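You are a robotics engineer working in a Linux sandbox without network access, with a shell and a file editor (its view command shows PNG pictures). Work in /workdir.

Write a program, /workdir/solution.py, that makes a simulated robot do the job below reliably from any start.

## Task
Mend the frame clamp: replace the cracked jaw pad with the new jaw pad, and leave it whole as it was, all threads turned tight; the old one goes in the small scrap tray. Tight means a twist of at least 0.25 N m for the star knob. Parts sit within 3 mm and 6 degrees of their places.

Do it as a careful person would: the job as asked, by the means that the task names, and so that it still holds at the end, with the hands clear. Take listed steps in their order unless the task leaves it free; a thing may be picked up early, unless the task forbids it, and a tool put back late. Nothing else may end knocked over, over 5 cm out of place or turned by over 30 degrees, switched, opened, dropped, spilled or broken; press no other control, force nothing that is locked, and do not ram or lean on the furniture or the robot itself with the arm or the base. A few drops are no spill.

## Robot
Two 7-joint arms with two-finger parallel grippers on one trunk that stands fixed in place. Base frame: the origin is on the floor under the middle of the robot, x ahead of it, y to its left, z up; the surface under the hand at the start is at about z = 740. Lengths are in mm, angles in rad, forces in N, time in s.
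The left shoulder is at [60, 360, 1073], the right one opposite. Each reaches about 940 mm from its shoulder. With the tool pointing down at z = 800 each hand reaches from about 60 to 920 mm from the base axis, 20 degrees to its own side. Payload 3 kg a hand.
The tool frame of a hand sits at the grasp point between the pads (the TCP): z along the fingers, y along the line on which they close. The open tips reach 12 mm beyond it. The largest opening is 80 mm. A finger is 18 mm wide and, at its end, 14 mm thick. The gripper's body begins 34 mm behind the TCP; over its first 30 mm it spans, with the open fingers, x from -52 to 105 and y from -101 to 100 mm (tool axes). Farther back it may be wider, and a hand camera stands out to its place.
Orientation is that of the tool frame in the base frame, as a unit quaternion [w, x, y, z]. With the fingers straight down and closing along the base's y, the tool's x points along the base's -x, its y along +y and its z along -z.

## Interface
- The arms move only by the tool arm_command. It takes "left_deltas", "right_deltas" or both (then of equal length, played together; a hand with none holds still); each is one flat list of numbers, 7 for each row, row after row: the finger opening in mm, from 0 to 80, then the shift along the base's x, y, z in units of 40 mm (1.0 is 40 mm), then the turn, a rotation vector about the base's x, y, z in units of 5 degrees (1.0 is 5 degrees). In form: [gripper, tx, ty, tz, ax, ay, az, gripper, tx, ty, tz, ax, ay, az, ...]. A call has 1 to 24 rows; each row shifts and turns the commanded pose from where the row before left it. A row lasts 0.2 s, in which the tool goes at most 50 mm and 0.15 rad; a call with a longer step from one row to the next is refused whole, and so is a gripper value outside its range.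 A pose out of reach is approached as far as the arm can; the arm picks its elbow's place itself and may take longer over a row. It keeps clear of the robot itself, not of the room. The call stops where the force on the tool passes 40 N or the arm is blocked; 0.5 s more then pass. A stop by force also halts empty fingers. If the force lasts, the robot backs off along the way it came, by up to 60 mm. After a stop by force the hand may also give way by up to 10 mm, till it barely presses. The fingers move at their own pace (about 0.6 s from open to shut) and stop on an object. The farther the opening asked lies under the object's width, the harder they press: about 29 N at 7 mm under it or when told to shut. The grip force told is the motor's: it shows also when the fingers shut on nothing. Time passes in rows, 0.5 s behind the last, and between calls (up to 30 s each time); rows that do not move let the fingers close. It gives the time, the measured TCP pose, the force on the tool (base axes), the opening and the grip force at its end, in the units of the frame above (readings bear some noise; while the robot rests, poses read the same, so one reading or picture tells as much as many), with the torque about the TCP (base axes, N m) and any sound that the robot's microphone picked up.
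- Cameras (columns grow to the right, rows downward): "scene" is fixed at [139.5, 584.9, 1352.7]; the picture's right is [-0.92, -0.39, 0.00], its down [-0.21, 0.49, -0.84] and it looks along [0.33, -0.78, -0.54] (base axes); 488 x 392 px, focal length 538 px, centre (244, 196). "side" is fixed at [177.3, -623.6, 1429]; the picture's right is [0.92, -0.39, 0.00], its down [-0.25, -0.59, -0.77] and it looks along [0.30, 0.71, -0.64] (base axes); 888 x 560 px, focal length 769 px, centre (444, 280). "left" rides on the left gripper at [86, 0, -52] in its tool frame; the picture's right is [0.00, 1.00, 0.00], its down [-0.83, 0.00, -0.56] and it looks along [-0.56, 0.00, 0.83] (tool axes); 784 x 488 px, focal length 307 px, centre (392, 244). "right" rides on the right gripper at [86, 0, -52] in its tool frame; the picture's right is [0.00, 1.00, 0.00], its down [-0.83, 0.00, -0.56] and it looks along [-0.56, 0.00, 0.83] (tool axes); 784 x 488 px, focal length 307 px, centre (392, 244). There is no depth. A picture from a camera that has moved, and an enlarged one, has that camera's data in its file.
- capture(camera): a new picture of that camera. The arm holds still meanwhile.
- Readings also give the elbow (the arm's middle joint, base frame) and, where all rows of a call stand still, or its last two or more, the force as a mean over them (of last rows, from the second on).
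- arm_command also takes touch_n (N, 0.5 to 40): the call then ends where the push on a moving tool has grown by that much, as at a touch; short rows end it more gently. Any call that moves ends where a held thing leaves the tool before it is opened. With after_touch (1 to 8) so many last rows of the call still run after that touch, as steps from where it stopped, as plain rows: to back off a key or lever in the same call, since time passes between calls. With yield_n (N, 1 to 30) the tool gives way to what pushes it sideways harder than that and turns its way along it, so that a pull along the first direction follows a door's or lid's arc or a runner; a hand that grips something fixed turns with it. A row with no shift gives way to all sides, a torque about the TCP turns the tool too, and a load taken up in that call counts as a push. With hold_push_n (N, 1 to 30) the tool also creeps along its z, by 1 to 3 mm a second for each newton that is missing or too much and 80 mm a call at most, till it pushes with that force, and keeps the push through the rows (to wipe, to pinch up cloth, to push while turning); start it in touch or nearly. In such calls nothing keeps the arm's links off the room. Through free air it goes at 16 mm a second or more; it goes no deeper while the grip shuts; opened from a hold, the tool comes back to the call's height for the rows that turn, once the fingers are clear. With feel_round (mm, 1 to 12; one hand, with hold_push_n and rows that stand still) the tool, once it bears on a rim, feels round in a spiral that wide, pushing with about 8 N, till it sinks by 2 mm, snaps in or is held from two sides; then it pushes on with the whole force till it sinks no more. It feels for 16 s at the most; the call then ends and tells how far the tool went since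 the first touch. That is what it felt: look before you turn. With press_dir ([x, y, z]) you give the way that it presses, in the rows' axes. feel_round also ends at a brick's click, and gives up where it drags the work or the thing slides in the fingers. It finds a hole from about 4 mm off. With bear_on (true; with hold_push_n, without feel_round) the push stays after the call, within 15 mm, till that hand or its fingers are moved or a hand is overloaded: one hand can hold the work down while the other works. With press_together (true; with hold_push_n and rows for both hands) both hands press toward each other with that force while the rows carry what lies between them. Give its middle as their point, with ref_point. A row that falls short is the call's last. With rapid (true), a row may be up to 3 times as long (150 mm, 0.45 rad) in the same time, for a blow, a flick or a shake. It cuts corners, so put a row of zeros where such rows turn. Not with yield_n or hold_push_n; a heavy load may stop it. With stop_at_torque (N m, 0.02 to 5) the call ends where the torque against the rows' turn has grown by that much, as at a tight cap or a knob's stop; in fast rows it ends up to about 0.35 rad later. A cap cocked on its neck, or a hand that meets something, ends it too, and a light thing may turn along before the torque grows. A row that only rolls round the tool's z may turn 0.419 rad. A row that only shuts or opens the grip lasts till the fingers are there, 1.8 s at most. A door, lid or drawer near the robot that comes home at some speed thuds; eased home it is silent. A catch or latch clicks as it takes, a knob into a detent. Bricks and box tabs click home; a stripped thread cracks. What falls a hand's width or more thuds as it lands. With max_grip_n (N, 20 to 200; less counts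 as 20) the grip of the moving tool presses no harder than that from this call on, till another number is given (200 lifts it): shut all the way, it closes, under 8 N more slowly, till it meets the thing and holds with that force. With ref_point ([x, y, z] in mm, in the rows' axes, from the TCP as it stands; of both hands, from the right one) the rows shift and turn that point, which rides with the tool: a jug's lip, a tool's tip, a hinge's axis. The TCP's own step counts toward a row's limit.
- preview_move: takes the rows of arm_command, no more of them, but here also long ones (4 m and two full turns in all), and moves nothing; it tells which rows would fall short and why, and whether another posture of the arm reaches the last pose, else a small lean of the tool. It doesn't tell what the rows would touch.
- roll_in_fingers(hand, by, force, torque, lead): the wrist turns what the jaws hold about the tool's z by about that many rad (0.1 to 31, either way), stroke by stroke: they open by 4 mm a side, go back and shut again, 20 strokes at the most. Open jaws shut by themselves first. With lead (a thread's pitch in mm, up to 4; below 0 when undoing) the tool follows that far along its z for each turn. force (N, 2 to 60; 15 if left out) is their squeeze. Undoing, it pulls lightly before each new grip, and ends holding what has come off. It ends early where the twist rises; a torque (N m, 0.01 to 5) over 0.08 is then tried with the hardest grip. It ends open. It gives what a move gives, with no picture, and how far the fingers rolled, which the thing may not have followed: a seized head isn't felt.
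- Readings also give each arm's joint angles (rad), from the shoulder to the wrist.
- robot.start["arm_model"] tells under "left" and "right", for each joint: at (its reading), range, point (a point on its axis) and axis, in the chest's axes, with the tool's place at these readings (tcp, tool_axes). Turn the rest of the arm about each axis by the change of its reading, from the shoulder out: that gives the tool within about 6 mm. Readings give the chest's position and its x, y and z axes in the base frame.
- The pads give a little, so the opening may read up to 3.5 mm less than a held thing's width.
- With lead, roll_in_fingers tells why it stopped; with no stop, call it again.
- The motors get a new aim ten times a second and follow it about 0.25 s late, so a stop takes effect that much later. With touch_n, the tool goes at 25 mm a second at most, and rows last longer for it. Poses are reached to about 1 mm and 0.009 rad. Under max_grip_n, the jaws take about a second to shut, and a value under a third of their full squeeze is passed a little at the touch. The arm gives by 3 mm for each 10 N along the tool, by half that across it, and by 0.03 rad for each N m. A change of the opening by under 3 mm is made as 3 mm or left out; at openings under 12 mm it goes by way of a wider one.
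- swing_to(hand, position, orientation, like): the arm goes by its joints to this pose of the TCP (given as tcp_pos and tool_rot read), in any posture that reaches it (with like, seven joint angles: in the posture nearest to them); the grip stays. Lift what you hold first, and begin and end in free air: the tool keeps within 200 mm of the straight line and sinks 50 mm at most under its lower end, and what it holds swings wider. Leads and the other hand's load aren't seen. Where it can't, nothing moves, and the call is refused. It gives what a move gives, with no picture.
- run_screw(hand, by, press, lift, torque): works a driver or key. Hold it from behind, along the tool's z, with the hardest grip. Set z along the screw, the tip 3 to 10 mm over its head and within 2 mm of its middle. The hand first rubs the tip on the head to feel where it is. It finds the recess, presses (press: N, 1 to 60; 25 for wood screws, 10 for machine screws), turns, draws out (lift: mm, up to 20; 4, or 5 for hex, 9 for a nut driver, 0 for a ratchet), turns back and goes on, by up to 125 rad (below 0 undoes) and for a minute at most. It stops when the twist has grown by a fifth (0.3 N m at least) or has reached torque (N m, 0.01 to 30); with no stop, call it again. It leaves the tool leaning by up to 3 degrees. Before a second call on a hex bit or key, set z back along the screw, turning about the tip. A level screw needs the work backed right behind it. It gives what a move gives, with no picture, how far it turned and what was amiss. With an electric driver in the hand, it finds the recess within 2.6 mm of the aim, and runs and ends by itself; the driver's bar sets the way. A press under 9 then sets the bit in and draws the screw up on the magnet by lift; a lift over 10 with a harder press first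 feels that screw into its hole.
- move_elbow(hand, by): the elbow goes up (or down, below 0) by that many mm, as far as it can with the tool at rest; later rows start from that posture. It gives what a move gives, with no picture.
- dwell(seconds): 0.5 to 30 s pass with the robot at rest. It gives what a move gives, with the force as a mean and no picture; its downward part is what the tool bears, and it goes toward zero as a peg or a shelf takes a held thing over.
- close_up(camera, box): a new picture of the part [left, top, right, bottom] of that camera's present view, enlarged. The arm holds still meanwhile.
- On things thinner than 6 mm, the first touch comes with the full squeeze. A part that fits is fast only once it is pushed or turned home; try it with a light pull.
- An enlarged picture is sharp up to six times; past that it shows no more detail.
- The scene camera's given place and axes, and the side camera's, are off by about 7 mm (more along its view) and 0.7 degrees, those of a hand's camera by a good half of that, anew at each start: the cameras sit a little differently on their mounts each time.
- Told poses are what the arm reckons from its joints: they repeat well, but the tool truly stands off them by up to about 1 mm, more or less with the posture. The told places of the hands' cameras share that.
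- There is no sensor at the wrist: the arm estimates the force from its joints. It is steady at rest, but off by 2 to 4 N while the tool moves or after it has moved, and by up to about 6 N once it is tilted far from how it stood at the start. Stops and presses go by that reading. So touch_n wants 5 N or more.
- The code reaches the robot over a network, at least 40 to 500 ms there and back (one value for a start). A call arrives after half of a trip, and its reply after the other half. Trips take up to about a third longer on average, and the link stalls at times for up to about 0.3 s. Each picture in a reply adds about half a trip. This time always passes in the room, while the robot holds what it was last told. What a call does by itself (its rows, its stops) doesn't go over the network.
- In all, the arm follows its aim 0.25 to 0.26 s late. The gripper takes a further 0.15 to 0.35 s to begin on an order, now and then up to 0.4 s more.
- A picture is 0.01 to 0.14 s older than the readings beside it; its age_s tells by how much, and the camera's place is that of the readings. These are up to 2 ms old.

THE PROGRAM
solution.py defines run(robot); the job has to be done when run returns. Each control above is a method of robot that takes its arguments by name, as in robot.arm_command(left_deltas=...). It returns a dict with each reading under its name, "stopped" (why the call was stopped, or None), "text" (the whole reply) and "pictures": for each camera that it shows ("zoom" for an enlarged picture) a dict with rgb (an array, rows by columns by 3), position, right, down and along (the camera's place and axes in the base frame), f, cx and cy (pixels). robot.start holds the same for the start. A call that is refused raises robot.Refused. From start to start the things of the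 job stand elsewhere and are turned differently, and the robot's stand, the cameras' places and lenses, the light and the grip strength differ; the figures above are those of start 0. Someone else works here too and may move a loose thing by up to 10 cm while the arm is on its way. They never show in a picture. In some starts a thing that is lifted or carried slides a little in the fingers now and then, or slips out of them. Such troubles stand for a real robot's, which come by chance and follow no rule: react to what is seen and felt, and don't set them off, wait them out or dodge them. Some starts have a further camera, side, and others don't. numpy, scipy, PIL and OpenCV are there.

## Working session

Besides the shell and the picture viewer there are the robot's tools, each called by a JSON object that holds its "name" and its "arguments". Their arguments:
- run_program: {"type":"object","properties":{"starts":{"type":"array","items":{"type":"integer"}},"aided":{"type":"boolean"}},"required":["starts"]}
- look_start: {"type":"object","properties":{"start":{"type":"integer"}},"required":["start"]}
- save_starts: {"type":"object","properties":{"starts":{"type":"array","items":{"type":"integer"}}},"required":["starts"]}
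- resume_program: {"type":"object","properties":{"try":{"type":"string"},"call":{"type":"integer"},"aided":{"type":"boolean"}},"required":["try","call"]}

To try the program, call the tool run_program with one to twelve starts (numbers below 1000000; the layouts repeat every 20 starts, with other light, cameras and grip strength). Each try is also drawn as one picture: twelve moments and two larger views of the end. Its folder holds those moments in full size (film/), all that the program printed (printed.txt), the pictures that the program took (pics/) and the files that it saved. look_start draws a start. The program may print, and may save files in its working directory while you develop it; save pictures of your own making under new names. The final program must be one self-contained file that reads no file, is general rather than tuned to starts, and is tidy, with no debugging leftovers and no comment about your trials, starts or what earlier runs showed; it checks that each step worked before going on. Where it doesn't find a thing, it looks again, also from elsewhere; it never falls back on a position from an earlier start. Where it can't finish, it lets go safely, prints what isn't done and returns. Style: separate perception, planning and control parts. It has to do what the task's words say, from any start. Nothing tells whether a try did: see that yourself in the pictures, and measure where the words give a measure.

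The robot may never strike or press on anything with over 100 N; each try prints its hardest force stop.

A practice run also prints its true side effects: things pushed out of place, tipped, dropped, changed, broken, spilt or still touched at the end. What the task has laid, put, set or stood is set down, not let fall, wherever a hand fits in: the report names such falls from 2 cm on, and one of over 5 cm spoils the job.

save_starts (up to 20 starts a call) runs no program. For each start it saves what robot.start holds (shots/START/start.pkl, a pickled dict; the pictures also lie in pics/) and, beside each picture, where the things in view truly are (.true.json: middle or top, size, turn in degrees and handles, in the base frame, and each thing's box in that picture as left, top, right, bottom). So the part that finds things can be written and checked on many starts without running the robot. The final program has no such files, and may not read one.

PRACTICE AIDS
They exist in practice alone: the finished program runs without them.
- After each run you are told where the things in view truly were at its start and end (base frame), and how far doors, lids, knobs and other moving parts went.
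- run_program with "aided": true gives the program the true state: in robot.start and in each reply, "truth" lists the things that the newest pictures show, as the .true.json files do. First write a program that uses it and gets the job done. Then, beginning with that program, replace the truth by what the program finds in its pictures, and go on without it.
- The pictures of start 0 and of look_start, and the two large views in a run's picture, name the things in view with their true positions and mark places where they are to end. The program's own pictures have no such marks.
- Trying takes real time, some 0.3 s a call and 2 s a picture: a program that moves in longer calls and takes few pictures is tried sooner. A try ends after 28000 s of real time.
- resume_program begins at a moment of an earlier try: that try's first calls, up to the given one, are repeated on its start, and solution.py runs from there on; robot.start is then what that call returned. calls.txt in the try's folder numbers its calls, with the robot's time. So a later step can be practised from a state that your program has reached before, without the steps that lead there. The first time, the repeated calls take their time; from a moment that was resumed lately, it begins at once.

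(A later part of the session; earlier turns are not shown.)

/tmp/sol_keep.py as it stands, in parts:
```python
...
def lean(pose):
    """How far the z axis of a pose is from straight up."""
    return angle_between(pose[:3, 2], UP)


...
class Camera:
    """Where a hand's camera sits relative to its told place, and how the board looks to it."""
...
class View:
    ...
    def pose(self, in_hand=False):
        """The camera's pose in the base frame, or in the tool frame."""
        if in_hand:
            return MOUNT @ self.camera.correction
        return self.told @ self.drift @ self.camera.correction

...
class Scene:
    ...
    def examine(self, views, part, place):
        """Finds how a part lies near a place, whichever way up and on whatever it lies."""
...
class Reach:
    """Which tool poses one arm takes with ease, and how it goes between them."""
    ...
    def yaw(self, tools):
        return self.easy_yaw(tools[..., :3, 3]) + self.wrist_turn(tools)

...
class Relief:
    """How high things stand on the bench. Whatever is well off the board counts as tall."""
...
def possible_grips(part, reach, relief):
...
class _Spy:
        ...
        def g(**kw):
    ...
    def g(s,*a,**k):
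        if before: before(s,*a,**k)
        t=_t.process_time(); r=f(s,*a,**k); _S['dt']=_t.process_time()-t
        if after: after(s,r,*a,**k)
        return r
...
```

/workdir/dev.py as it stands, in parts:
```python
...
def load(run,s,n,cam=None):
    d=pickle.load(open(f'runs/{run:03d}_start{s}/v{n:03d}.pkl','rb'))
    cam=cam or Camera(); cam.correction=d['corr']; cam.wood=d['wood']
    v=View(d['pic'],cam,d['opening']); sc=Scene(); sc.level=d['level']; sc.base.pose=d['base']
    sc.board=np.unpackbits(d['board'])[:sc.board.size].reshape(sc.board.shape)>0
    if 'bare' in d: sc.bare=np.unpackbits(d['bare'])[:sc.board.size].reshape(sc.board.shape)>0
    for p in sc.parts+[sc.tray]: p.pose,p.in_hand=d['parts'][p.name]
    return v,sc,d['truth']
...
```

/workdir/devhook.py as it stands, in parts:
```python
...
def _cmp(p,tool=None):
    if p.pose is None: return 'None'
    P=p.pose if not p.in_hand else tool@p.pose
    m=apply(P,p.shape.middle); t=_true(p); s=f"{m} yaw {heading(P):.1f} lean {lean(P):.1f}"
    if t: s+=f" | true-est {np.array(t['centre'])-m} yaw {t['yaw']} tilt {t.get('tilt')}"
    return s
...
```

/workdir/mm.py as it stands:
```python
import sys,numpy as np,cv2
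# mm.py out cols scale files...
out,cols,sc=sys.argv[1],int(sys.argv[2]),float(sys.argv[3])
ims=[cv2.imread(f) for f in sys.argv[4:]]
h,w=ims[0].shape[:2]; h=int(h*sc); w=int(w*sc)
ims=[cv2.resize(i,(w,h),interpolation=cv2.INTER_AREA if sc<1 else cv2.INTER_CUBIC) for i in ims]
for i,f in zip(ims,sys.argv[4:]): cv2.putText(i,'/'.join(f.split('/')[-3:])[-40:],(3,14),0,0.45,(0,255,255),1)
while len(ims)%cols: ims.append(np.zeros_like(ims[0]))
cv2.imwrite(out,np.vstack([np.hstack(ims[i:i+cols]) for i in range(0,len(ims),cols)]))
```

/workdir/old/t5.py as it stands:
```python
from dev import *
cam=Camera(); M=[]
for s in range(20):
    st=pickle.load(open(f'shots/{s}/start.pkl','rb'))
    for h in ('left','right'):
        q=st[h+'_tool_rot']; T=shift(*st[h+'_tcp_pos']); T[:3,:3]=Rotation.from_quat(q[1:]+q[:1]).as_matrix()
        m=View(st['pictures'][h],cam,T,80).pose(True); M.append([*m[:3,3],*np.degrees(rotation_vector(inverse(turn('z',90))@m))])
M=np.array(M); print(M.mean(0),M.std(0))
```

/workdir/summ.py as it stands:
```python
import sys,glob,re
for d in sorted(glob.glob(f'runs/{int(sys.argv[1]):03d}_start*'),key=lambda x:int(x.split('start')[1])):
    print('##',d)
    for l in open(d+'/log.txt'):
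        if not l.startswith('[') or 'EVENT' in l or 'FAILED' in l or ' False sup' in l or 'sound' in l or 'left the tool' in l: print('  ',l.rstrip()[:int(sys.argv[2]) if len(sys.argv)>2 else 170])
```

```bash
cd /workdir && python3 summ.py 27 215 | grep -v "chaos plan\|Trying again: chaos\|EVENT lost\|Not done\|The clamp is" | sed 's/EVENT //; s/true-est/d/' | cut -c1-200 | head -80; grep -h "nip " runs/027_start*/log.txt
```

```text
## runs/027_start20
   [159] chaos drop star knob at [483.19  74.6  919.99] tilt 47
   [162] landed star knob [458.0, 74.0, 766.0] t48 yaw -42.0
   [177] v23-26 examine star knob at [458.72  78.24 763.84] True sup [0.22] [459.12  76.02 765.39] yaw 65.3 lean 47.9 | d [-1.12 -2.02  0.61] yaw -42.0 tilt 48 cpu 19.8
   [236] slide upper jaw [-0.69 -0.05  5.57] [ 0.06 -0.02 -0.04]
   [281] chaos drop new jaw pad at [389.31  79.7  861.08] tilt 0
   [285] landed new jaw pad [390.0, 79.0, 764.0] t0 yaw -55.0
   [302] v42-45 examine new jaw pad at [390.24  80.53 764.84] True sup [0.3] [389.51  78.95 763.74] yaw -55.5 lean 0.3 | d [0.49 0.05 0.26] yaw -55.0 tilt 0 cpu 37.1
## runs/027_start21
   [153] chaos drop star knob at [486.77  20.41 884.38] tilt 0
   [156] landed star knob [483.0, 95.0, 763.0] t180 yaw 25.0
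   [171] v23-26 examine star knob at [484.44  91.47 763.35] True sup [0.23] [485.39  92.84 762.64] yaw -29.0 lean 179.9 | d [-2.39  2.16  0.36] yaw 25.0 tilt 180 cpu 20.2
   [273] chaos drop new jaw pad at [461.8   13.56 894.74] tilt 48
   [277] landed new jaw pad [397.0, 39.0, 764.0] t180 yaw 37.0
   [295] v42-45 examine new jaw pad at [397.42  40.03 764.35] True sup [0.25] [398.07  38.44 763.48] yaw -142.7 lean 179.2 | d [-1.07  0.56  0.52] yaw 37.0 tilt 180 cpu 37.8
## runs/027_start22
   [143] chaos drop star knob at [ 537.29 -173.12  883.9 ] tilt 0
   [146] landed star knob [553.0, -171.0, 772.0] t90 yaw -86.0
   [160] v23-26 examine star knob at [ 556.06 -174.05  762.97] True sup [0.24] [ 552.37 -169.31  769.23] yaw 95.5 lean 90.6 | d [ 0.63 -1.69  2.77] yaw -86.0 tilt 90 cpu 18.6
   [299] chaos drop thrust washer at [505.22 -77.53 897.55] tilt 0
   [302] landed thrust washer [505.0, -80.0, 752.0] t0 yaw -90.0
   [317] v52-55 examine thrust washer at [498.74 -82.71 751.97] True sup [0.92] [504.98 -79.09 750.81] yaw -94.7 lean 0.8 | d [ 0.02 -0.91  1.19] yaw -90.0 tilt 0 cpu 6.2
   Trying again: the star knob has fallen where no hand can take it.
   [372] v63-66 examine star knob at [ 557.21 -173.8   762.97] True sup [0.2] [ 552.46 -168.66  771.21] yaw 94.4 lean 90.4 | d [ 0.54 -2.34  0.79] yaw -86.0 tilt 90 cpu 19.1
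   Stopping: no hand can take the star knob where it lies.
## runs/027_start23
   [172] chaos drop thrust washer at [479.95 -46.57 912.43] tilt 32
   [175] landed thrust washer [444.0, 23.0, 763.0] t90 yaw 90.0
   [191] v27-30 examine thrust washer at [443.8   27.87 752.15] True sup [0.73] [444.01  22.21 763.24] yaw 87.0 lean 89.6 | d [-0.01  0.79 -0.24] yaw 90.0 tilt 90 cpu 5.8
   [211] chaos drop upper jaw at [473.92 -20.45 877.46] tilt 0
   [211] thrust washer [444.0, 23.0, 763.0] t90 -> [426.0, 23.0, 752.0] t180 yaw 99.0
   [215] landed clamp upper jaw [396.0, -50.0, 758.0] t180 yaw -57.0
   [231] v34-37 examine upper jaw at [378.52 -23.03 758.15] True sup [0.18] [395.92 -50.68 758.15] yaw 122.6 lean 179.9 | d [ 0.08  0.68 -0.15] yaw -57.0 tilt 180 cpu 100.1
   Trying again: the fingers met something on their way to the upper jaw.
   [418] v59-62 examine upper jaw at [384.67 -78.07 758.15] True sup [0.2] [361.04 -90.84 758.02] yaw -150.6 lean 0.0 | d [-0.04 -0.16 -0.02] yaw 30.0 tilt 0 cpu 99.0
   Trying again: the fingers met something on their way to the upper jaw.
   [476] v65-68 examine upper jaw at [ 333.52 -106.79  758.15] True sup [0.2] [361.06 -90.96 758.06] yaw -150.6 lean 0.2 | d [-0.06 -0.04 -0.06] yaw 30.0 tilt 0 cpu 99.4
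   Trying again: the fingers met something on their way to the upper jaw.
   [535] v71-74 examine upper jaw at [ 333.69 -107.25  758.15] True sup [0.2] [361.1  -90.83 758.11] yaw -150.6 lean 0.2 | d [-0.1  -0.17 -0.11] yaw 30.0 tilt 0 cpu 92.3
   Trying again: the fingers met something on their way to the upper jaw.
   [594] v77-80 examine upper jaw at [ 332.18 -107.78  758.15] True sup [0.21] [361.19 -90.83 758.12] yaw -150.6 lean 0.1 | d [-0.19 -0.17 -0.12] yaw 30.0 tilt 0 cpu 97.9
   [675]   v86 confirm thrust washer False sup [0.39] like -1.00 None
   [689] v88-91 examine thrust washer at [433.32  22.83 752.15] True sup [0.85] [426.21  22.25 751.5 ] yaw -122.1 lean 179.0 | d [-0.21  0.75  0.5 ] yaw 99.0 tilt 180 cpu 5.5
   Trying again: the thrust washer has fallen where no hand can take it.
   [713] v93-96 examine thrust washer at [432.85  23.46 752.15] True sup [0.85] [425.99  22.43 751.33] yaw -153.7 lean 0.9 | d [0.01 0.57 0.67] yaw 99.0 tilt 180 cpu 5.2
   Stopping: no hand can take the thrust washer where it lies.
## runs/027_start24
   [214] chaos drop cracked jaw pad at [558.87  18.68 879.18] tilt 25
   [218] landed cracked jaw pad [635.0, 33.0, 764.0] t180 yaw -78.0
   [234] v35-38 examine cracked jaw pad at [636.2   33.64 764.47] True sup [0.24] [634.99  33.79 764.18] yaw 102.6 lean 179.5 | d [ 0.01 -0.79 -0.18] yaw -78.0 tilt 180 cpu 38.5
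   [393] chaos drop star knob at [539.7  118.3  914.73] tilt 1
   [396] landed star knob [540.0, 118.0, 846.0] t0 yaw -48.0
   [410] v65-68 examine star knob at [550.78 120.26 763.47] True sup [0.18] [541.25 121.7  846.7 ] yaw 78.3 lean 0.1 | d [-1.25 -3.7  -0.7 ] yaw -48.0 tilt 0 cpu 17.9
   [436] new jaw pad [541.0, 171.0, 784.0] t0 -> [545.0, 175.0, 791.0] t11 yaw 94.0
   [436] clamp upper jaw [541.0, 134.0, 810.0] t0 -> [552.0, 142.0, 821.0] t11 yaw -88.0
   [436] thrust washer [541.0, 119.0, 822.0] t0 -> [553.0, 129.0, 835.0] t11 yaw -87.0
   [436] star knob [540.0, 119.0, 846.0] t0 -> [555.0, 131.0, 859.0] t11 yaw -44.0
   [436] clamp lower jaw [541.0, 98.0, 792.0] t0 -> [550.0, 103.0, 808.0] t11 yaw -86.0
   [438]    c251 {} p=[538.7, 107.4, 860.1] w=35.7 F=[-0.5, -1.3, -0.8] T=[-0.26, -0.03, -0.16] stop=row 5 (left held thing left the tool; the comman
   Trying again: the star knob does not turn.
   [440] new jaw pad [545.0, 173.0, 790.0] t9 -> [540.0, 169.0, 792.0] t0 yaw 95.0
   [440] clamp upper jaw [553.0, 139.0, 818.0] t10 -> [541.0, 132.0, 818.0] t0 yaw -83.0
   [440] thrust washer [554.0, 125.0, 832.0] t10 -> [544.0, 117.0, 830.0] t0 yaw -79.0
   [440] star knob [556.0, 127.0, 857.0] t13 -> [545.0, 117.0, 854.0] t0 yaw 31.0
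   [440] clamp lower jaw [552.0, 101.0, 804.0] t9 -> [546.0, 96.0, 800.0] t0 yaw -85.0
   [444]   v70 confirm star knob False sup [0.33] like -1.00 None
   Trying again: the star knob is not where it should be.
   [462] v72-75 examine star knob at [556.19 119.68 763.47] True sup [0.19] [543.35 117.95 854.58] yaw -131.0 lean 0.1 | d [ 1.65 -0.95 -0.58] yaw 31.0 tilt 0 cpu 15.9
   Trying again: the star knob does not go into its place.
   [595] new jaw pad [535.0, 169.0, 792.0] t0 -> [531.0, 170.0, 795.0] t6 yaw 95.0
   [595] clamp upper jaw [539.0, 132.0, 818.0] t0 -> [533.0, 132.0, 819.0] t6 yaw -87.0
   [595] thrust washer [540.0, 117.0, 830.0] t0 -> [531.0, 116.0, 829.0] t6 yaw -97.0
   [595] clamp lower jaw [541.0, 96.0, 800.0] t0 -> [537.0, 97.0, 799.0] t6 yaw -85.0
   Trying again: the star knob does not go into its place.
   [654] star knob [644.0, 68.0, 773.0] t90 -> [635.0, 75.0, 770.0] t90 yaw 141.0
   [657]   v108 confirm star knob False sup [0.23] like -1.00 None
   Trying again: the star knob is not where it should be.
   [674] v110-113 examine star knob at [642.    77.33 763.47] True sup [0.18] [635.    75.83 770.69] yaw 141.3 lean 89.9 | d [ 0.   -0.83 -0.69] yaw 141.0 tilt 90 cpu 20.6
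   Stopping: no hand can take the star knob where it lies.
## runs/027_start25
[579]   nip True idle -0.18 T 0.73 w 45.7 rise -0.21 [0.18, 0.12, 0.55]
[704]   nip False idle -0.07 T 0.07 w 45.7 rise 1.28 [-0.09, -0.08, -0.01, -0.11, -0.07, -0.12, -0.03, -0.08, 0.02, -0.03, -0.05, -0.02, -0.1, -0.03, -0.07, 0.0, -0.06, -0.03, -0.01, 0.08, 0.12, 0.09, 0.02, 0.0]
[746]   nip True idle 0.03 T 0.80 w 45.9 rise -0.16 [0.53, 0.4, 0.39, 0.45, 0.83]
[640]   nip True idle 0.04 T 0.55 w 45.8 rise -0.06 [0.3, 0.61, 0.59]
[523]   nip True idle 0.19 T 0.61 w 45.6 rise -0.10 [0.66, 0.72, 0.8]
```

```bash
cd /workdir && awk -F'[][]' '$2>=408 && $2<=440' runs/027_start24/log.txt | grep -v EVENT | cut -c1-210; echo; awk -F'[][]' '$2>=415 && $2<=460' runs/027_start23/log.txt | grep -v EVENT | cut -c1-200 | head -14; python3 summ.py 27 | grep -A9 start26 | cut -c1-170;  python3 mm.py v/a.png 2 0.7 runs/027_start22/o064.jpg runs/027_start24/o111.jpg runs/027_start23/o094.jpg runs/027_start23/o063.jpg
```

```text
[410] == unscrew (after call 245)
[430]   v69 base 0.74 [541.07 120.41 749.46] 90.14
[430]   v69 confirm star knob True sup [0.87] like 0.97 [541.23 121.98 846.71] yaw 78.2 lean 0.0 | true-est [-1.23 -3.98 -0.71] yaw -48.0 tilt 0
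[435]   lower to [541.31 122.32 850.71] yaw -192 tilt 0.0 short 0.38 off [-0.09 -0.49] F [-0.4  0.9 -0.5]
[438]    c251 {} p=[538.7, 107.4, 860.1] w=35.7 F=[-0.5, -1.3, -0.8] T=[-0.26, -0.03, -0.16] stop=row 5 (left held thing left the tool; the comman 
[438] == recover (after call 251)

[418] == take upper jaw seat (after call 224)
[418]   grip left [360.98 -90.88 763.02] yaw 29 tilt 0 open 60 cost 4.4 cpu 0.1
[455]   v63 confirm upper jaw True sup [0.93] like 0.95 [361.14 -90.51 757.99] yaw -150.6 lean 0.0 | true-est [-0.14 -0.49  0.01] yaw 30.0 tilt 0
[455]   grip left [361.08 -90.55 762.99] yaw 29 tilt 0 open 60 cost 3.8 cpu 0.1
[460]    c229 {'touch_n': 7.0} p=[361.6, -91.2, 769.1] w=59.9 F=[0.8, 0.3, 2.1] T=[-0.06, 0.04, 0.15] stop=row 14 (left force on the tool changed by as muc 
[460]   lower to [361.08 -90.55 762.99] yaw 29 tilt 0.0 short 6.03 off [ 0.68 -1.04] F [0.8 0.3 2.1]
[460] == recover (after call 229)
## runs/027_start26
   [38] EVENT chaos plan [(np.str_('star knob'), 1), (np.str_('thrust washer'), 1)]
   [298] EVENT chaos drop thrust washer at [ 449.45 -138.74  933.12] tilt 50
   Trying again: chaos.
   [302] EVENT lost thrust washer at [ 449.35 -139.04  933.12] w 19.2
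   [302] EVENT landed thrust washer [450.0, -163.0, 752.0] t0 yaw -89.0
   [318] EVENT v49-52 examine thrust washer at [ 456.31 -159.79  752.25] True sup [0.9] [ 449.83 -163.57  751.07] yaw -122.4 lean 179.4 | true-est [0.17 0.57 0.93] yaw -8
   Trying again: the thrust washer has fallen where no hand can take it.
   [344] EVENT v54-57 examine thrust washer at [ 442.29 -162.84  752.25] True sup [0.9] [ 449.74 -163.65  750.76] yaw -27.5 lean 179.6 | true-est [0.26 0.65 1.24] yaw -89
   Stopping: no hand can take the thrust washer where it lies.
```

View /workdir/v/a.png

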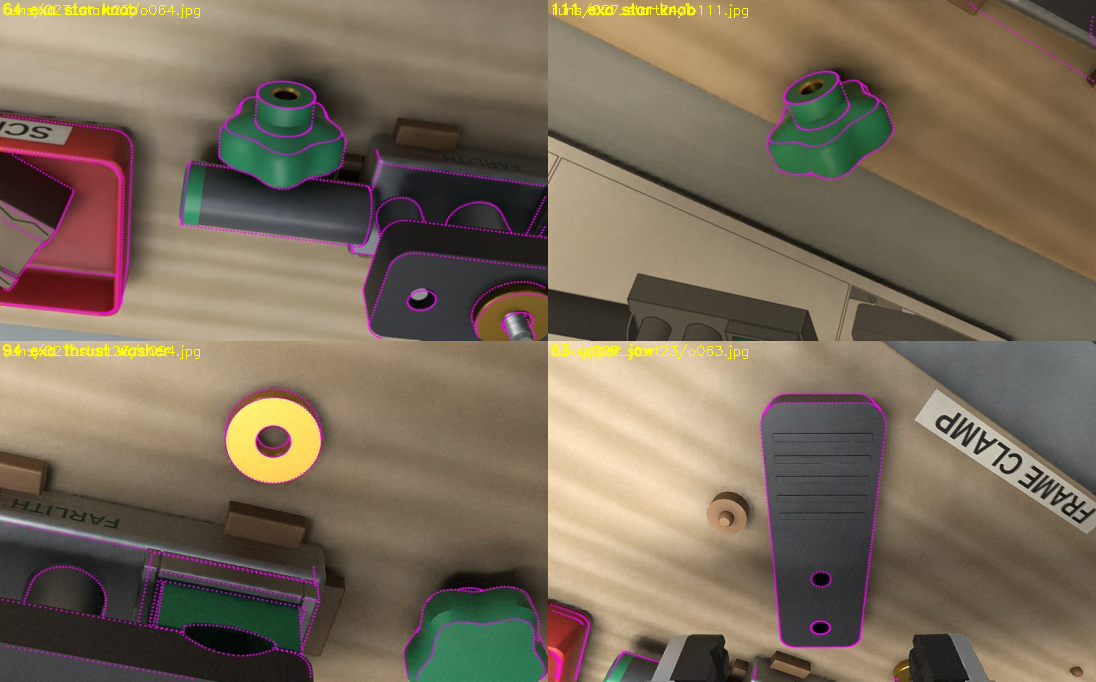

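```bash
cd /workdir && cp solution.py /tmp/sol_keep.py && sed -n 243,253p runs/027_start24/calls.txt && cat > solution.py <<'EOF'
def run(robot):
    s=robot.start
    print(s['left_tcp_pos'],s['left_tool_rot'],s['left_joint angles'],s['left_elbow'],s['left_grip_width'])
    for i in range(6):
        a=robot.arm_command(left_deltas=[35.9,0,0,0.002,0,0,4.3])
        print(a['left_tcp_pos'],a['left_joint angles'],a['left_elbow'],a['left_grip_width'],a['left_torque'],a['stopped'])
EOF
python3 - <<'EOF'
import pickle,glob
s=pickle.load(open(sorted(glob.glob('/workdir/shots/*/start.pkl'))[0],'rb'))
m=s['arm_model']['left']
print(m if len(str(m))<1500 else str(m)[:1500])
EOF
```

```text
243 406.8 s close_up
244 410.2 s arm_command
245 410.4 s close_up
246 429.7 s arm_command
247 429.9 s close_up
248 430.9 s arm_command
249 434.7 s arm_command
250 436.0 s arm_command
251 438.0 s arm_command
252 439.5 s arm_command
253 441.0 s arm_command
{'at': [0.20089, -0.22777, 0.1103, 2.41466, 0.03089, 0.95365, 0.29077], 'range': [[-2.86234, 2.86234], [-1.72788, 1.72788], [-2.86234, 2.86234], [0.10472, 3.03687], [-2.86234, 2.86234], [-0.57596, 3.12414], [-3.64774, 2.07694]], 'point': [[60.0, 360.0, 0.0], [60.0, 360.0, 0.0], [-9.9, 374.2, 307.8], [66.5, 349.4, 326.4], [411.5, 243.5, 171.3], [411.5, 243.5, 171.3], [495.8, 218.3, 64.3]], 'axis': [[0.0, 0.0, -1.0], [0.1996, 0.9799, 0.0], [0.2212, -0.0451, -0.9742], [0.3035, 0.9525, 0.0249], [-0.7812, 0.2338, 0.5788], [0.2865, 0.9581, -0.0004], [0.0002, 0.0003, 1.0]], 'slides': [False, False, False, False, False, False, False], 'tcp': [495.8, 218.2, -35.7], 'tool_axes': [[-1.0, -0.0002, 0.0002], [-0.0002, 1.0, -0.0003], [-0.0002, -0.0003, -1.0]]}
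```

{"name": "resume_program", "arguments": {"try": "027_start24", "call": 250, "aided": true}}

```text
start 24: the program ran to its end; ended at 443 s after 6 calls; force stops 0; side effects: none; picture: runs/028_start24/film.png
truly, at the start (base frame, mm): new jaw pad middle [475.0, 110.0, 764.0], turned 75.0 degrees; clamp upper jaw middle [540.0, 133.0, 810.0], turned -90.0 degrees; thrust washer middle [540.0, 119.0, 822.0], turned -90.0 degrees; star knob middle [539.0, 119.0, 839.0], turned -90.0 degrees; cracked jaw pad middle [540.0, 170.0, 784.0], turned -90.0 degrees; clamp scrap top [570.0, -85.0, 753.0], turned -90.0 degrees; clamp lower jaw middle [540.0, 97.0, 792.0], turned -90.0 degrees; small scrap tray middle [570.0, -85.0, 763.0], turned -90.0 degrees; frame clamp kit board middle [495.0, 120.0, 751.0], turned -90.0 degrees; frame clamp leaflet middle [813.0, 39.0, 873.0], turned -91.0 degrees
truly, at the end (base frame, mm): new jaw pad middle [541.0, 178.0, 790.0], turned 92.0 degrees; clamp upper jaw middle [543.0, 149.0, 824.0], turned -90.0 degrees; thrust washer middle [541.0, 138.0, 840.0], turned -89.0 degrees; star knob middle [541.0, 142.0, 864.0], turned -44.0 degrees; cracked jaw pad middle [572.0, -84.0, 768.0], turned -135.0 degrees; clamp scrap top [570.0, -85.0, 753.0], turned -90.0 degrees; clamp lower jaw middle [543.0, 109.0, 816.0], turned -88.0 degrees; frame clamp kit board middle [495.0, 120.0, 751.0], turned -90.0 degrees; small scrap tray middle [570.0, -85.0, 763.0], turned -90.0 degrees; frame clamp leaflet middle [813.0, 39.0, 873.0], turned -91.0 degrees
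[541.1, 121.8, 850.6] [0.0, 0.995, -0.103, 0.002] [-0.284, 0.447, 0.716, 2.248, -0.522, 0.607, -2.525] [260.0, 361.9, 1330.9] 46.0
[539.7, 118.0, 851.9] [-0.213, 0.421, 0.654, 2.255, -0.464, 0.588, -2.19] [255.0, 351.0, 1335.1] 36.5 [-0.02, 0.11, -0.25] stopped in row 1 (left hand): the held thing left the tool; the commanded pose is now the measured one
[538.8, 114.1, 852.4] [-0.14, 0.403, 0.592, 2.25, -0.41, 0.59, -1.861] [252.0, 340.1, 1337.1] 37.2 [0.05, 0.19, -0.42] None
[539.2, 109.8, 856.6] [-0.066, 0.379, 0.529, 2.255, -0.36, 0.572, -1.513] [245.1, 330.9, 1340.0] 36.3 [-0.01, 0.25, -0.12] stopped in row 1 (left hand): the held thing left the tool; the commanded pose is now the measured one
[539.8, 104.9, 859.3] [0.003, 0.365, 0.468, 2.25, -0.311, 0.571, -1.176] [241.0, 322.0, 1342.1] 36.5 [0.16, 0.16, -0.39] None
[541.6, 101.6, 865.7] [0.082, 0.34, 0.4, 2.251, -0.283, 0.562, -0.819] [233.8, 314.0, 1345.1] 36.3 [0.24, -0.42, -0.63] None
[540.7, 105.6, 862.7] [0.15, 0.335, 0.33, 2.251, -0.244, 0.569, -0.464] [232.0, 306.9, 1345.9] 35.3 [-0.1, -0.25, -0.06] None
```

```bash
cd /workdir && cat > solution.py <<'EOF'
def run(robot):
    def show(a):
        r=robot.capture(camera='scene')
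        seen={t['name']:t for t in r['truth']}
        print(a['left_tcp_pos'],a['left_force'],a['left_torque'][2],a['left_grip_width'],a['stopped'],[(n[:11],t.get('centre'),t.get('tilt'),t['yaw']) for n,t in seen.items() if 'knob' in n or 'lower' in n])
    show(robot.start)
    show(robot.arm_command(left_deltas=[35.9,0,0,1.75/40,0,0,0]*2))
    show(robot.arm_command(left_deltas=[35.9,0,0,2/40,0,0,0]*2))
    show(robot.arm_command(left_deltas=[35.9,0,0,2/40,0,0,0]*2))
EOF
```

```text
(no output)
```

{"name": "resume_program", "arguments": {"try": "027_start24", "call": 250, "aided": true}}

```text
start 24: the program ran to its end; ended at 440 s after 7 calls; force stops 0; side effects: clamp knob is still touched; picture: runs/029_start24/film.png
truly, at the start (base frame, mm): new jaw pad middle [475.0, 110.0, 764.0], turned 75.0 degrees; clamp upper jaw middle [540.0, 133.0, 810.0], turned -90.0 degrees; thrust washer middle [540.0, 119.0, 822.0], turned -90.0 degrees; star knob middle [539.0, 119.0, 839.0], turned -90.0 degrees; cracked jaw pad middle [540.0, 170.0, 784.0], turned -90.0 degrees; clamp scrap top [570.0, -85.0, 753.0], turned -90.0 degrees; clamp lower jaw middle [540.0, 97.0, 792.0], turned -90.0 degrees; small scrap tray middle [570.0, -85.0, 763.0], turned -90.0 degrees; frame clamp kit board middle [495.0, 120.0, 751.0], turned -90.0 degrees; frame clamp leaflet middle [813.0, 39.0, 873.0], turned -91.0 degrees
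truly, at the end (base frame, mm): new jaw pad middle [540.0, 171.0, 784.0], turned 90.0 degrees; clamp upper jaw middle [540.0, 134.0, 810.0], turned -90.0 degrees; thrust washer middle [541.0, 119.0, 822.0], turned -90.0 degrees; star knob middle [540.0, 119.0, 858.0], turned -48.0 degrees; cracked jaw pad middle [572.0, -84.0, 768.0], turned -135.0 degrees; clamp scrap top [570.0, -85.0, 753.0], turned -90.0 degrees; clamp lower jaw middle [540.0, 98.0, 792.0], turned -90.0 degrees; frame clamp kit board middle [495.0, 120.0, 751.0], turned -90.0 degrees; small scrap tray middle [570.0, -85.0, 763.0], turned -90.0 degrees; frame clamp leaflet middle [813.0, 39.0, 873.0], turned -91.0 degrees
[541.1, 121.8, 850.6] [-0.3, 0.3, 0.2] 0.01 46.0 None [('star knob', [540.0, 119.0, 846.0], 0, -48.0), ('clamp lower', [541.0, 98.0, 792.0], 0, -90.0)]
[541.4, 121.7, 854.1] [1.0, 0.9, -0.3] -0.19 46.0 None [('star knob', [540.0, 119.0, 850.0], 0, -48.0), ('clamp lower', [540.0, 98.0, 792.0], 0, -90.0)]
[541.5, 122.0, 857.7] [1.6, 1.7, -0.5] -0.19 46.0 None [('star knob', [540.0, 119.0, 854.0], 0, -48.0), ('clamp lower', [540.0, 98.0, 792.0], 0, -90.0)]
[541.6, 121.5, 862.6] [1.2, 0.2, 0.9] -0.2 46.0 None [('star knob', [540.0, 119.0, 858.0], 0, -48.0), ('clamp lower', [540.0, 98.0, 792.0], 0, -90.0)]
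```

```bash
cd /workdir && cat > solution.py <<'EOF'
def run(robot):
    def show(a):
        r=robot.capture(camera='scene')
        seen={t['name']:t for t in r['truth']}
        print(a['left_tcp_pos'],a['left_force'][2],a['left_torque'][2],a['left_grip_width'],(a['stopped'] or '')[:50],[(t.get('centre'),t.get('tilt'),t['yaw']) for n,t in seen.items() if 'knob' in n or 'lower' in n])
    for i in range(3): show(robot.arm_command(left_deltas=[35.9,0,0,0,0,0,1.0]+[35.9,0,0,0,0,0,0]*2))
    show(robot.arm_command(left_deltas=[35.9,0,0,0,0,0,-1.0]*5))
    for i in range(4): show(robot.arm_command(left_deltas=[35.9,0,0,0,0,0,1.0]*2+[35.9,0,0,0,0,0,0]*2))
EOF
```

```text
(no output)
```

{"name": "resume_program", "arguments": {"try": "027_start24", "call": 250, "aided": true}}

```text
start 24: the program ran to its end; ended at 449 s after 16 calls; force stops 0; side effects: clamp knob is still touched; picture: runs/030_start24/film.png
truly, at the start (base frame, mm): new jaw pad middle [475.0, 110.0, 764.0], turned 75.0 degrees; clamp upper jaw middle [540.0, 133.0, 810.0], turned -90.0 degrees; thrust washer middle [540.0, 119.0, 822.0], turned -90.0 degrees; star knob middle [539.0, 119.0, 839.0], turned -90.0 degrees; cracked jaw pad middle [540.0, 170.0, 784.0], turned -90.0 degrees; clamp scrap top [570.0, -85.0, 753.0], turned -90.0 degrees; clamp lower jaw middle [540.0, 97.0, 792.0], turned -90.0 degrees; small scrap tray middle [570.0, -85.0, 763.0], turned -90.0 degrees; frame clamp kit board middle [495.0, 120.0, 751.0], turned -90.0 degrees; frame clamp leaflet middle [813.0, 39.0, 873.0], turned -91.0 degrees
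truly, at the end (base frame, mm): new jaw pad middle [543.0, 171.0, 786.0], turned 90.0 degrees; clamp upper jaw middle [544.0, 134.0, 811.0], turned -90.0 degrees; thrust washer middle [546.0, 119.0, 823.0], turned -90.0 degrees; star knob middle [546.0, 119.0, 848.0], turned -23.0 degrees; cracked jaw pad middle [572.0, -84.0, 768.0], turned -135.0 degrees; clamp scrap top [570.0, -85.0, 753.0], turned -90.0 degrees; clamp lower jaw middle [543.0, 98.0, 794.0], turned -90.0 degrees; frame clamp kit board middle [495.0, 120.0, 751.0], turned -90.0 degrees; small scrap tray middle [570.0, -85.0, 763.0], turned -90.0 degrees; frame clamp leaflet middle [813.0, 39.0, 873.0], turned -91.0 degrees
[540.7, 121.5, 850.7] 1.8 -1.23 45.8  [([539.0, 118.0, 846.0], 0, -46.0), ([541.0, 97.0, 792.0], 0, -89.0)]
[540.5, 121.0, 850.7] 1.6 -1.21 46.9  [([539.0, 118.0, 846.0], 0, -46.0), ([541.0, 97.0, 792.0], 0, -89.0)]
[539.6, 120.6, 850.9] 2.1 -0.81 47.1  [([541.0, 118.0, 847.0], 1, -46.0), ([541.0, 97.0, 792.0], 1, -89.0)]
[541.3, 123.3, 851.6] 2.8 0.07 44.8  [([544.0, 118.0, 848.0], 3, -63.0), ([543.0, 97.0, 793.0], 3, -90.0)]
[541.6, 122.8, 851.7] 4.3 0.04 44.8  [([545.0, 119.0, 848.0], 3, -53.0), ([543.0, 98.0, 793.0], 3, -90.0)]
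[541.5, 122.1, 851.7] 2.3 0.0 44.8  [([545.0, 119.0, 848.0], 3, -43.0), ([543.0, 98.0, 793.0], 3, -90.0)]
[541.0, 121.2, 852.0] 3.2 -0.11 44.8  [([546.0, 119.0, 848.0], 3, -33.0), ([543.0, 98.0, 793.0], 3, -90.0)]
[541.2, 120.2, 852.2] 3.0 -0.18 44.8  [([546.0, 119.0, 848.0], 3, -23.0), ([543.0, 98.0, 794.0], 3, -90.0)]
```

```bash
cd /workdir && cp /tmp/sol_keep.py solution.py && cat t4.py t5.py && cat > t7.py <<'EOF'
from dev import *
def state(run,s,n0,name,count=4):
    f=f'/tmp/st_{run}_{s}_{n0}.pkl'
    cam=Camera(); L=[load(run,s,n,cam) for n in range(n0,n0+count)]
    views=[l[0] for l in L]; sc=L[-1][1]; tr=L[-1][2]
    p=getattr(sc,name); t=[x for k,x in tr.items() if p.name in k][0]
    if not os.path.exists(f):
        p.pose=None; sc.examine(views,p,np.array(t['centre'])); pickle.dump(p.pose,open(f,'wb'))
    p.pose=pickle.load(open(f,'rb')); return sc,p
CASES=[(27,22,63,'knob'),(27,24,110,'knob'),(27,23,93,'washer'),(27,26,54,'washer')]
if __name__=='__main__':
  for a in CASES:
    sc,p=state(*a); rel=Relief(sc,p); print(a,p.middle,'top dir',p.pose[:3,2])
    for side in ('left','right'):
        G=list(possible_grips(p,Reach(side),rel)); print(' ',side,len(G),[(round(Reach(side).yaw(g.tool)),round(180-lean(g.tool)),g.pinch.width) for g in sorted(G,key=lambda g:g.cost)[:8]])
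  m=np.dstack([sc.bare*255,sc.board*255,np.clip((rel.heights-740)*2.5,0,255)]).astype(np.uint8)[180:450,40:330]
  cv2.imwrite('v/a.png',cv2.resize(m,None,fx=2.5,fy=2.5,interpolation=0))
EOF
python3 t7.py
```

```text
from dev import *
np.set_printoptions(suppress=True,precision=1)
class FakeRobot:
    start={f'{s}_{k}':v for s in('left','right') for k,v in dict(tool_rot=[0,0,1,0],tcp_pos=[500,0,900],force=[0,0,0],torque=[0,0,0],grip_width=80).items()}
def make(s):
    V,tr=data(s); J=Job(FakeRobot()); S=J.scene; v=V['survey']; p,v.camera.correction,_=pickle.load(open(f'runs/010_start{s}/fit.pkl','rb')); S.assume_whole(p)
    S.learn_wood(v); S.map_board(v)
    S.tray.pose=shift(*tr['small scrap tray']['centre'][:2],S.level)@turn('z',90); t=tr['new jaw pad']; S.new_pad.pose=shift(*t['centre'][:2],S.level)@turn('z',t['yaw'])
    return J
def play(J,n=14):
    S=J.scene; o=''
    for h in J.hands: h.calibrated=True
    for i in range(n):
        e=next_errand(S)
        if e is None: break
        part,kind=e
        try: h,g=J.choose_grip(part,kind)
        except (Stuck,Mishap): o+=' STUCK '+part.name; break
        J.hand=h; h.aim=g.tool; J.pinch=g.pinch; J.taken_as=part.pose; part.pose=inverse(g.tool)@part.pose; part.in_hand=True
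        o+=f" {part.name.split()[-1 if 'pad' not in part.name else 0]}{'R' if h.reach.sign<0 else ''}{'m' if g.pinch.makeshift else ''}"+(f"/t{180-lean(g.tool):.0f}" if lean(g.tool)<179 else '')
        k,put=J.choose_put(part,kind)
        if k is None:
            hv=J.plan_passing(part); J.hand=J.other(h); J.pinch=hv.pinch; J.taken_as=hv.giving@part.pose; part.pose=inverse(hv.taking)@J.taken_as; J.hand.aim=J.hand.reach.before_facing(); o+='>OVER'
            k,put=J.choose_put(part,kind)
        part.pose=put.tool@part.pose; part.in_hand=False; part.fell=False
        o+=f">{k}"+(f"/t{180-lean(put.tool):.0f}" if lean(put.tool)<179 else '')
        if k=='tumble':
            o+=f"[{part.tilt:.0f}]"
            if not(part is S.knob and part.tilt>30): part.pose=lying(part.shape,turn('z',heading(part.pose)),(*part.middle[:2],S.level))
    return o
if __name__=='__main__':
    for s in range(1,13):
        t0=time.time(); print(s,play(make(s)),'%.0fs'%(time.time()-t0),flush=True)
from t4 import *
rng=np.random.default_rng(int(sys.argv[1]) if len(sys.argv)>1 else 0)
cases={'knob':[('y',180),('y',-47),('y',-90)],'washer':[('x',90),('x',180)],'jaw':[('x',90),('x',180)],'new_pad':[('x',90),('y',90),('x',180)],'old_pad':[('x',90),('x',180)]}
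for name,L in cases.items():
  for ax,an in L:
    for rep in range(3):
        s=int(rng.integers(1,13)); J=make(s); S=J.scene; p=getattr(S,name)
        n={'knob':8,'washer':8,'jaw':8,'new_pad':4,'old_pad':3}[name]
        play(J,n)
        if name in('washer','jaw'): S.knob.pose=lying(KNOB.shape,np.eye(4),S.base.pose[:3,3]+(-100,-60,0))
        if name=='jaw': S.washer.pose=lying(WASHER.shape,np.eye(4),S.base.pose[:3,3]+(-70,0,0))
        p.pose=None; rel=Relief(S)
        while True:
            pl=S.base.pose[:3,3]+(rng.uniform(-150,100),rng.uniform(-200,200),0)
            P=lying(p.shape,turn('z',rng.uniform(0,360))@turn(ax,an),pl); pts=apply(P,p.shape.points)
            if not on_grid(grown(rel.taken,3),pts).any() and on_grid(S.board,pts).all(): break
        p.pose=P; t0=time.time(); o=play(J,4)
        print(name,ax,an,s,pl[:2]-S.base.pose[:2,3],o[:150],'%.0fs'%(time.time()-t0),flush=True)
(27, 22, 63, 'knob') [ 552.49 -168.67  771.16] top dir [ 1.    0.08 -0.01]
  left 0 []
  right 0 []
(27, 24, 110, 'knob') [635.45  75.47 768.88] top dir [0.62 0.78 0.  ]
  left 0 []
  right 0 []
(27, 23, 93, 'washer') [425.76  22.59 751.5 ] top dir [ 0.02 -0.02  1.  ]
  left 0 []
  right 0 []
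(27, 26, 54, 'washer') [ 449.79 -163.63  750.81] top dir [-0.   -0.01  1.  ]
  left 0 []
  right 0 []
```

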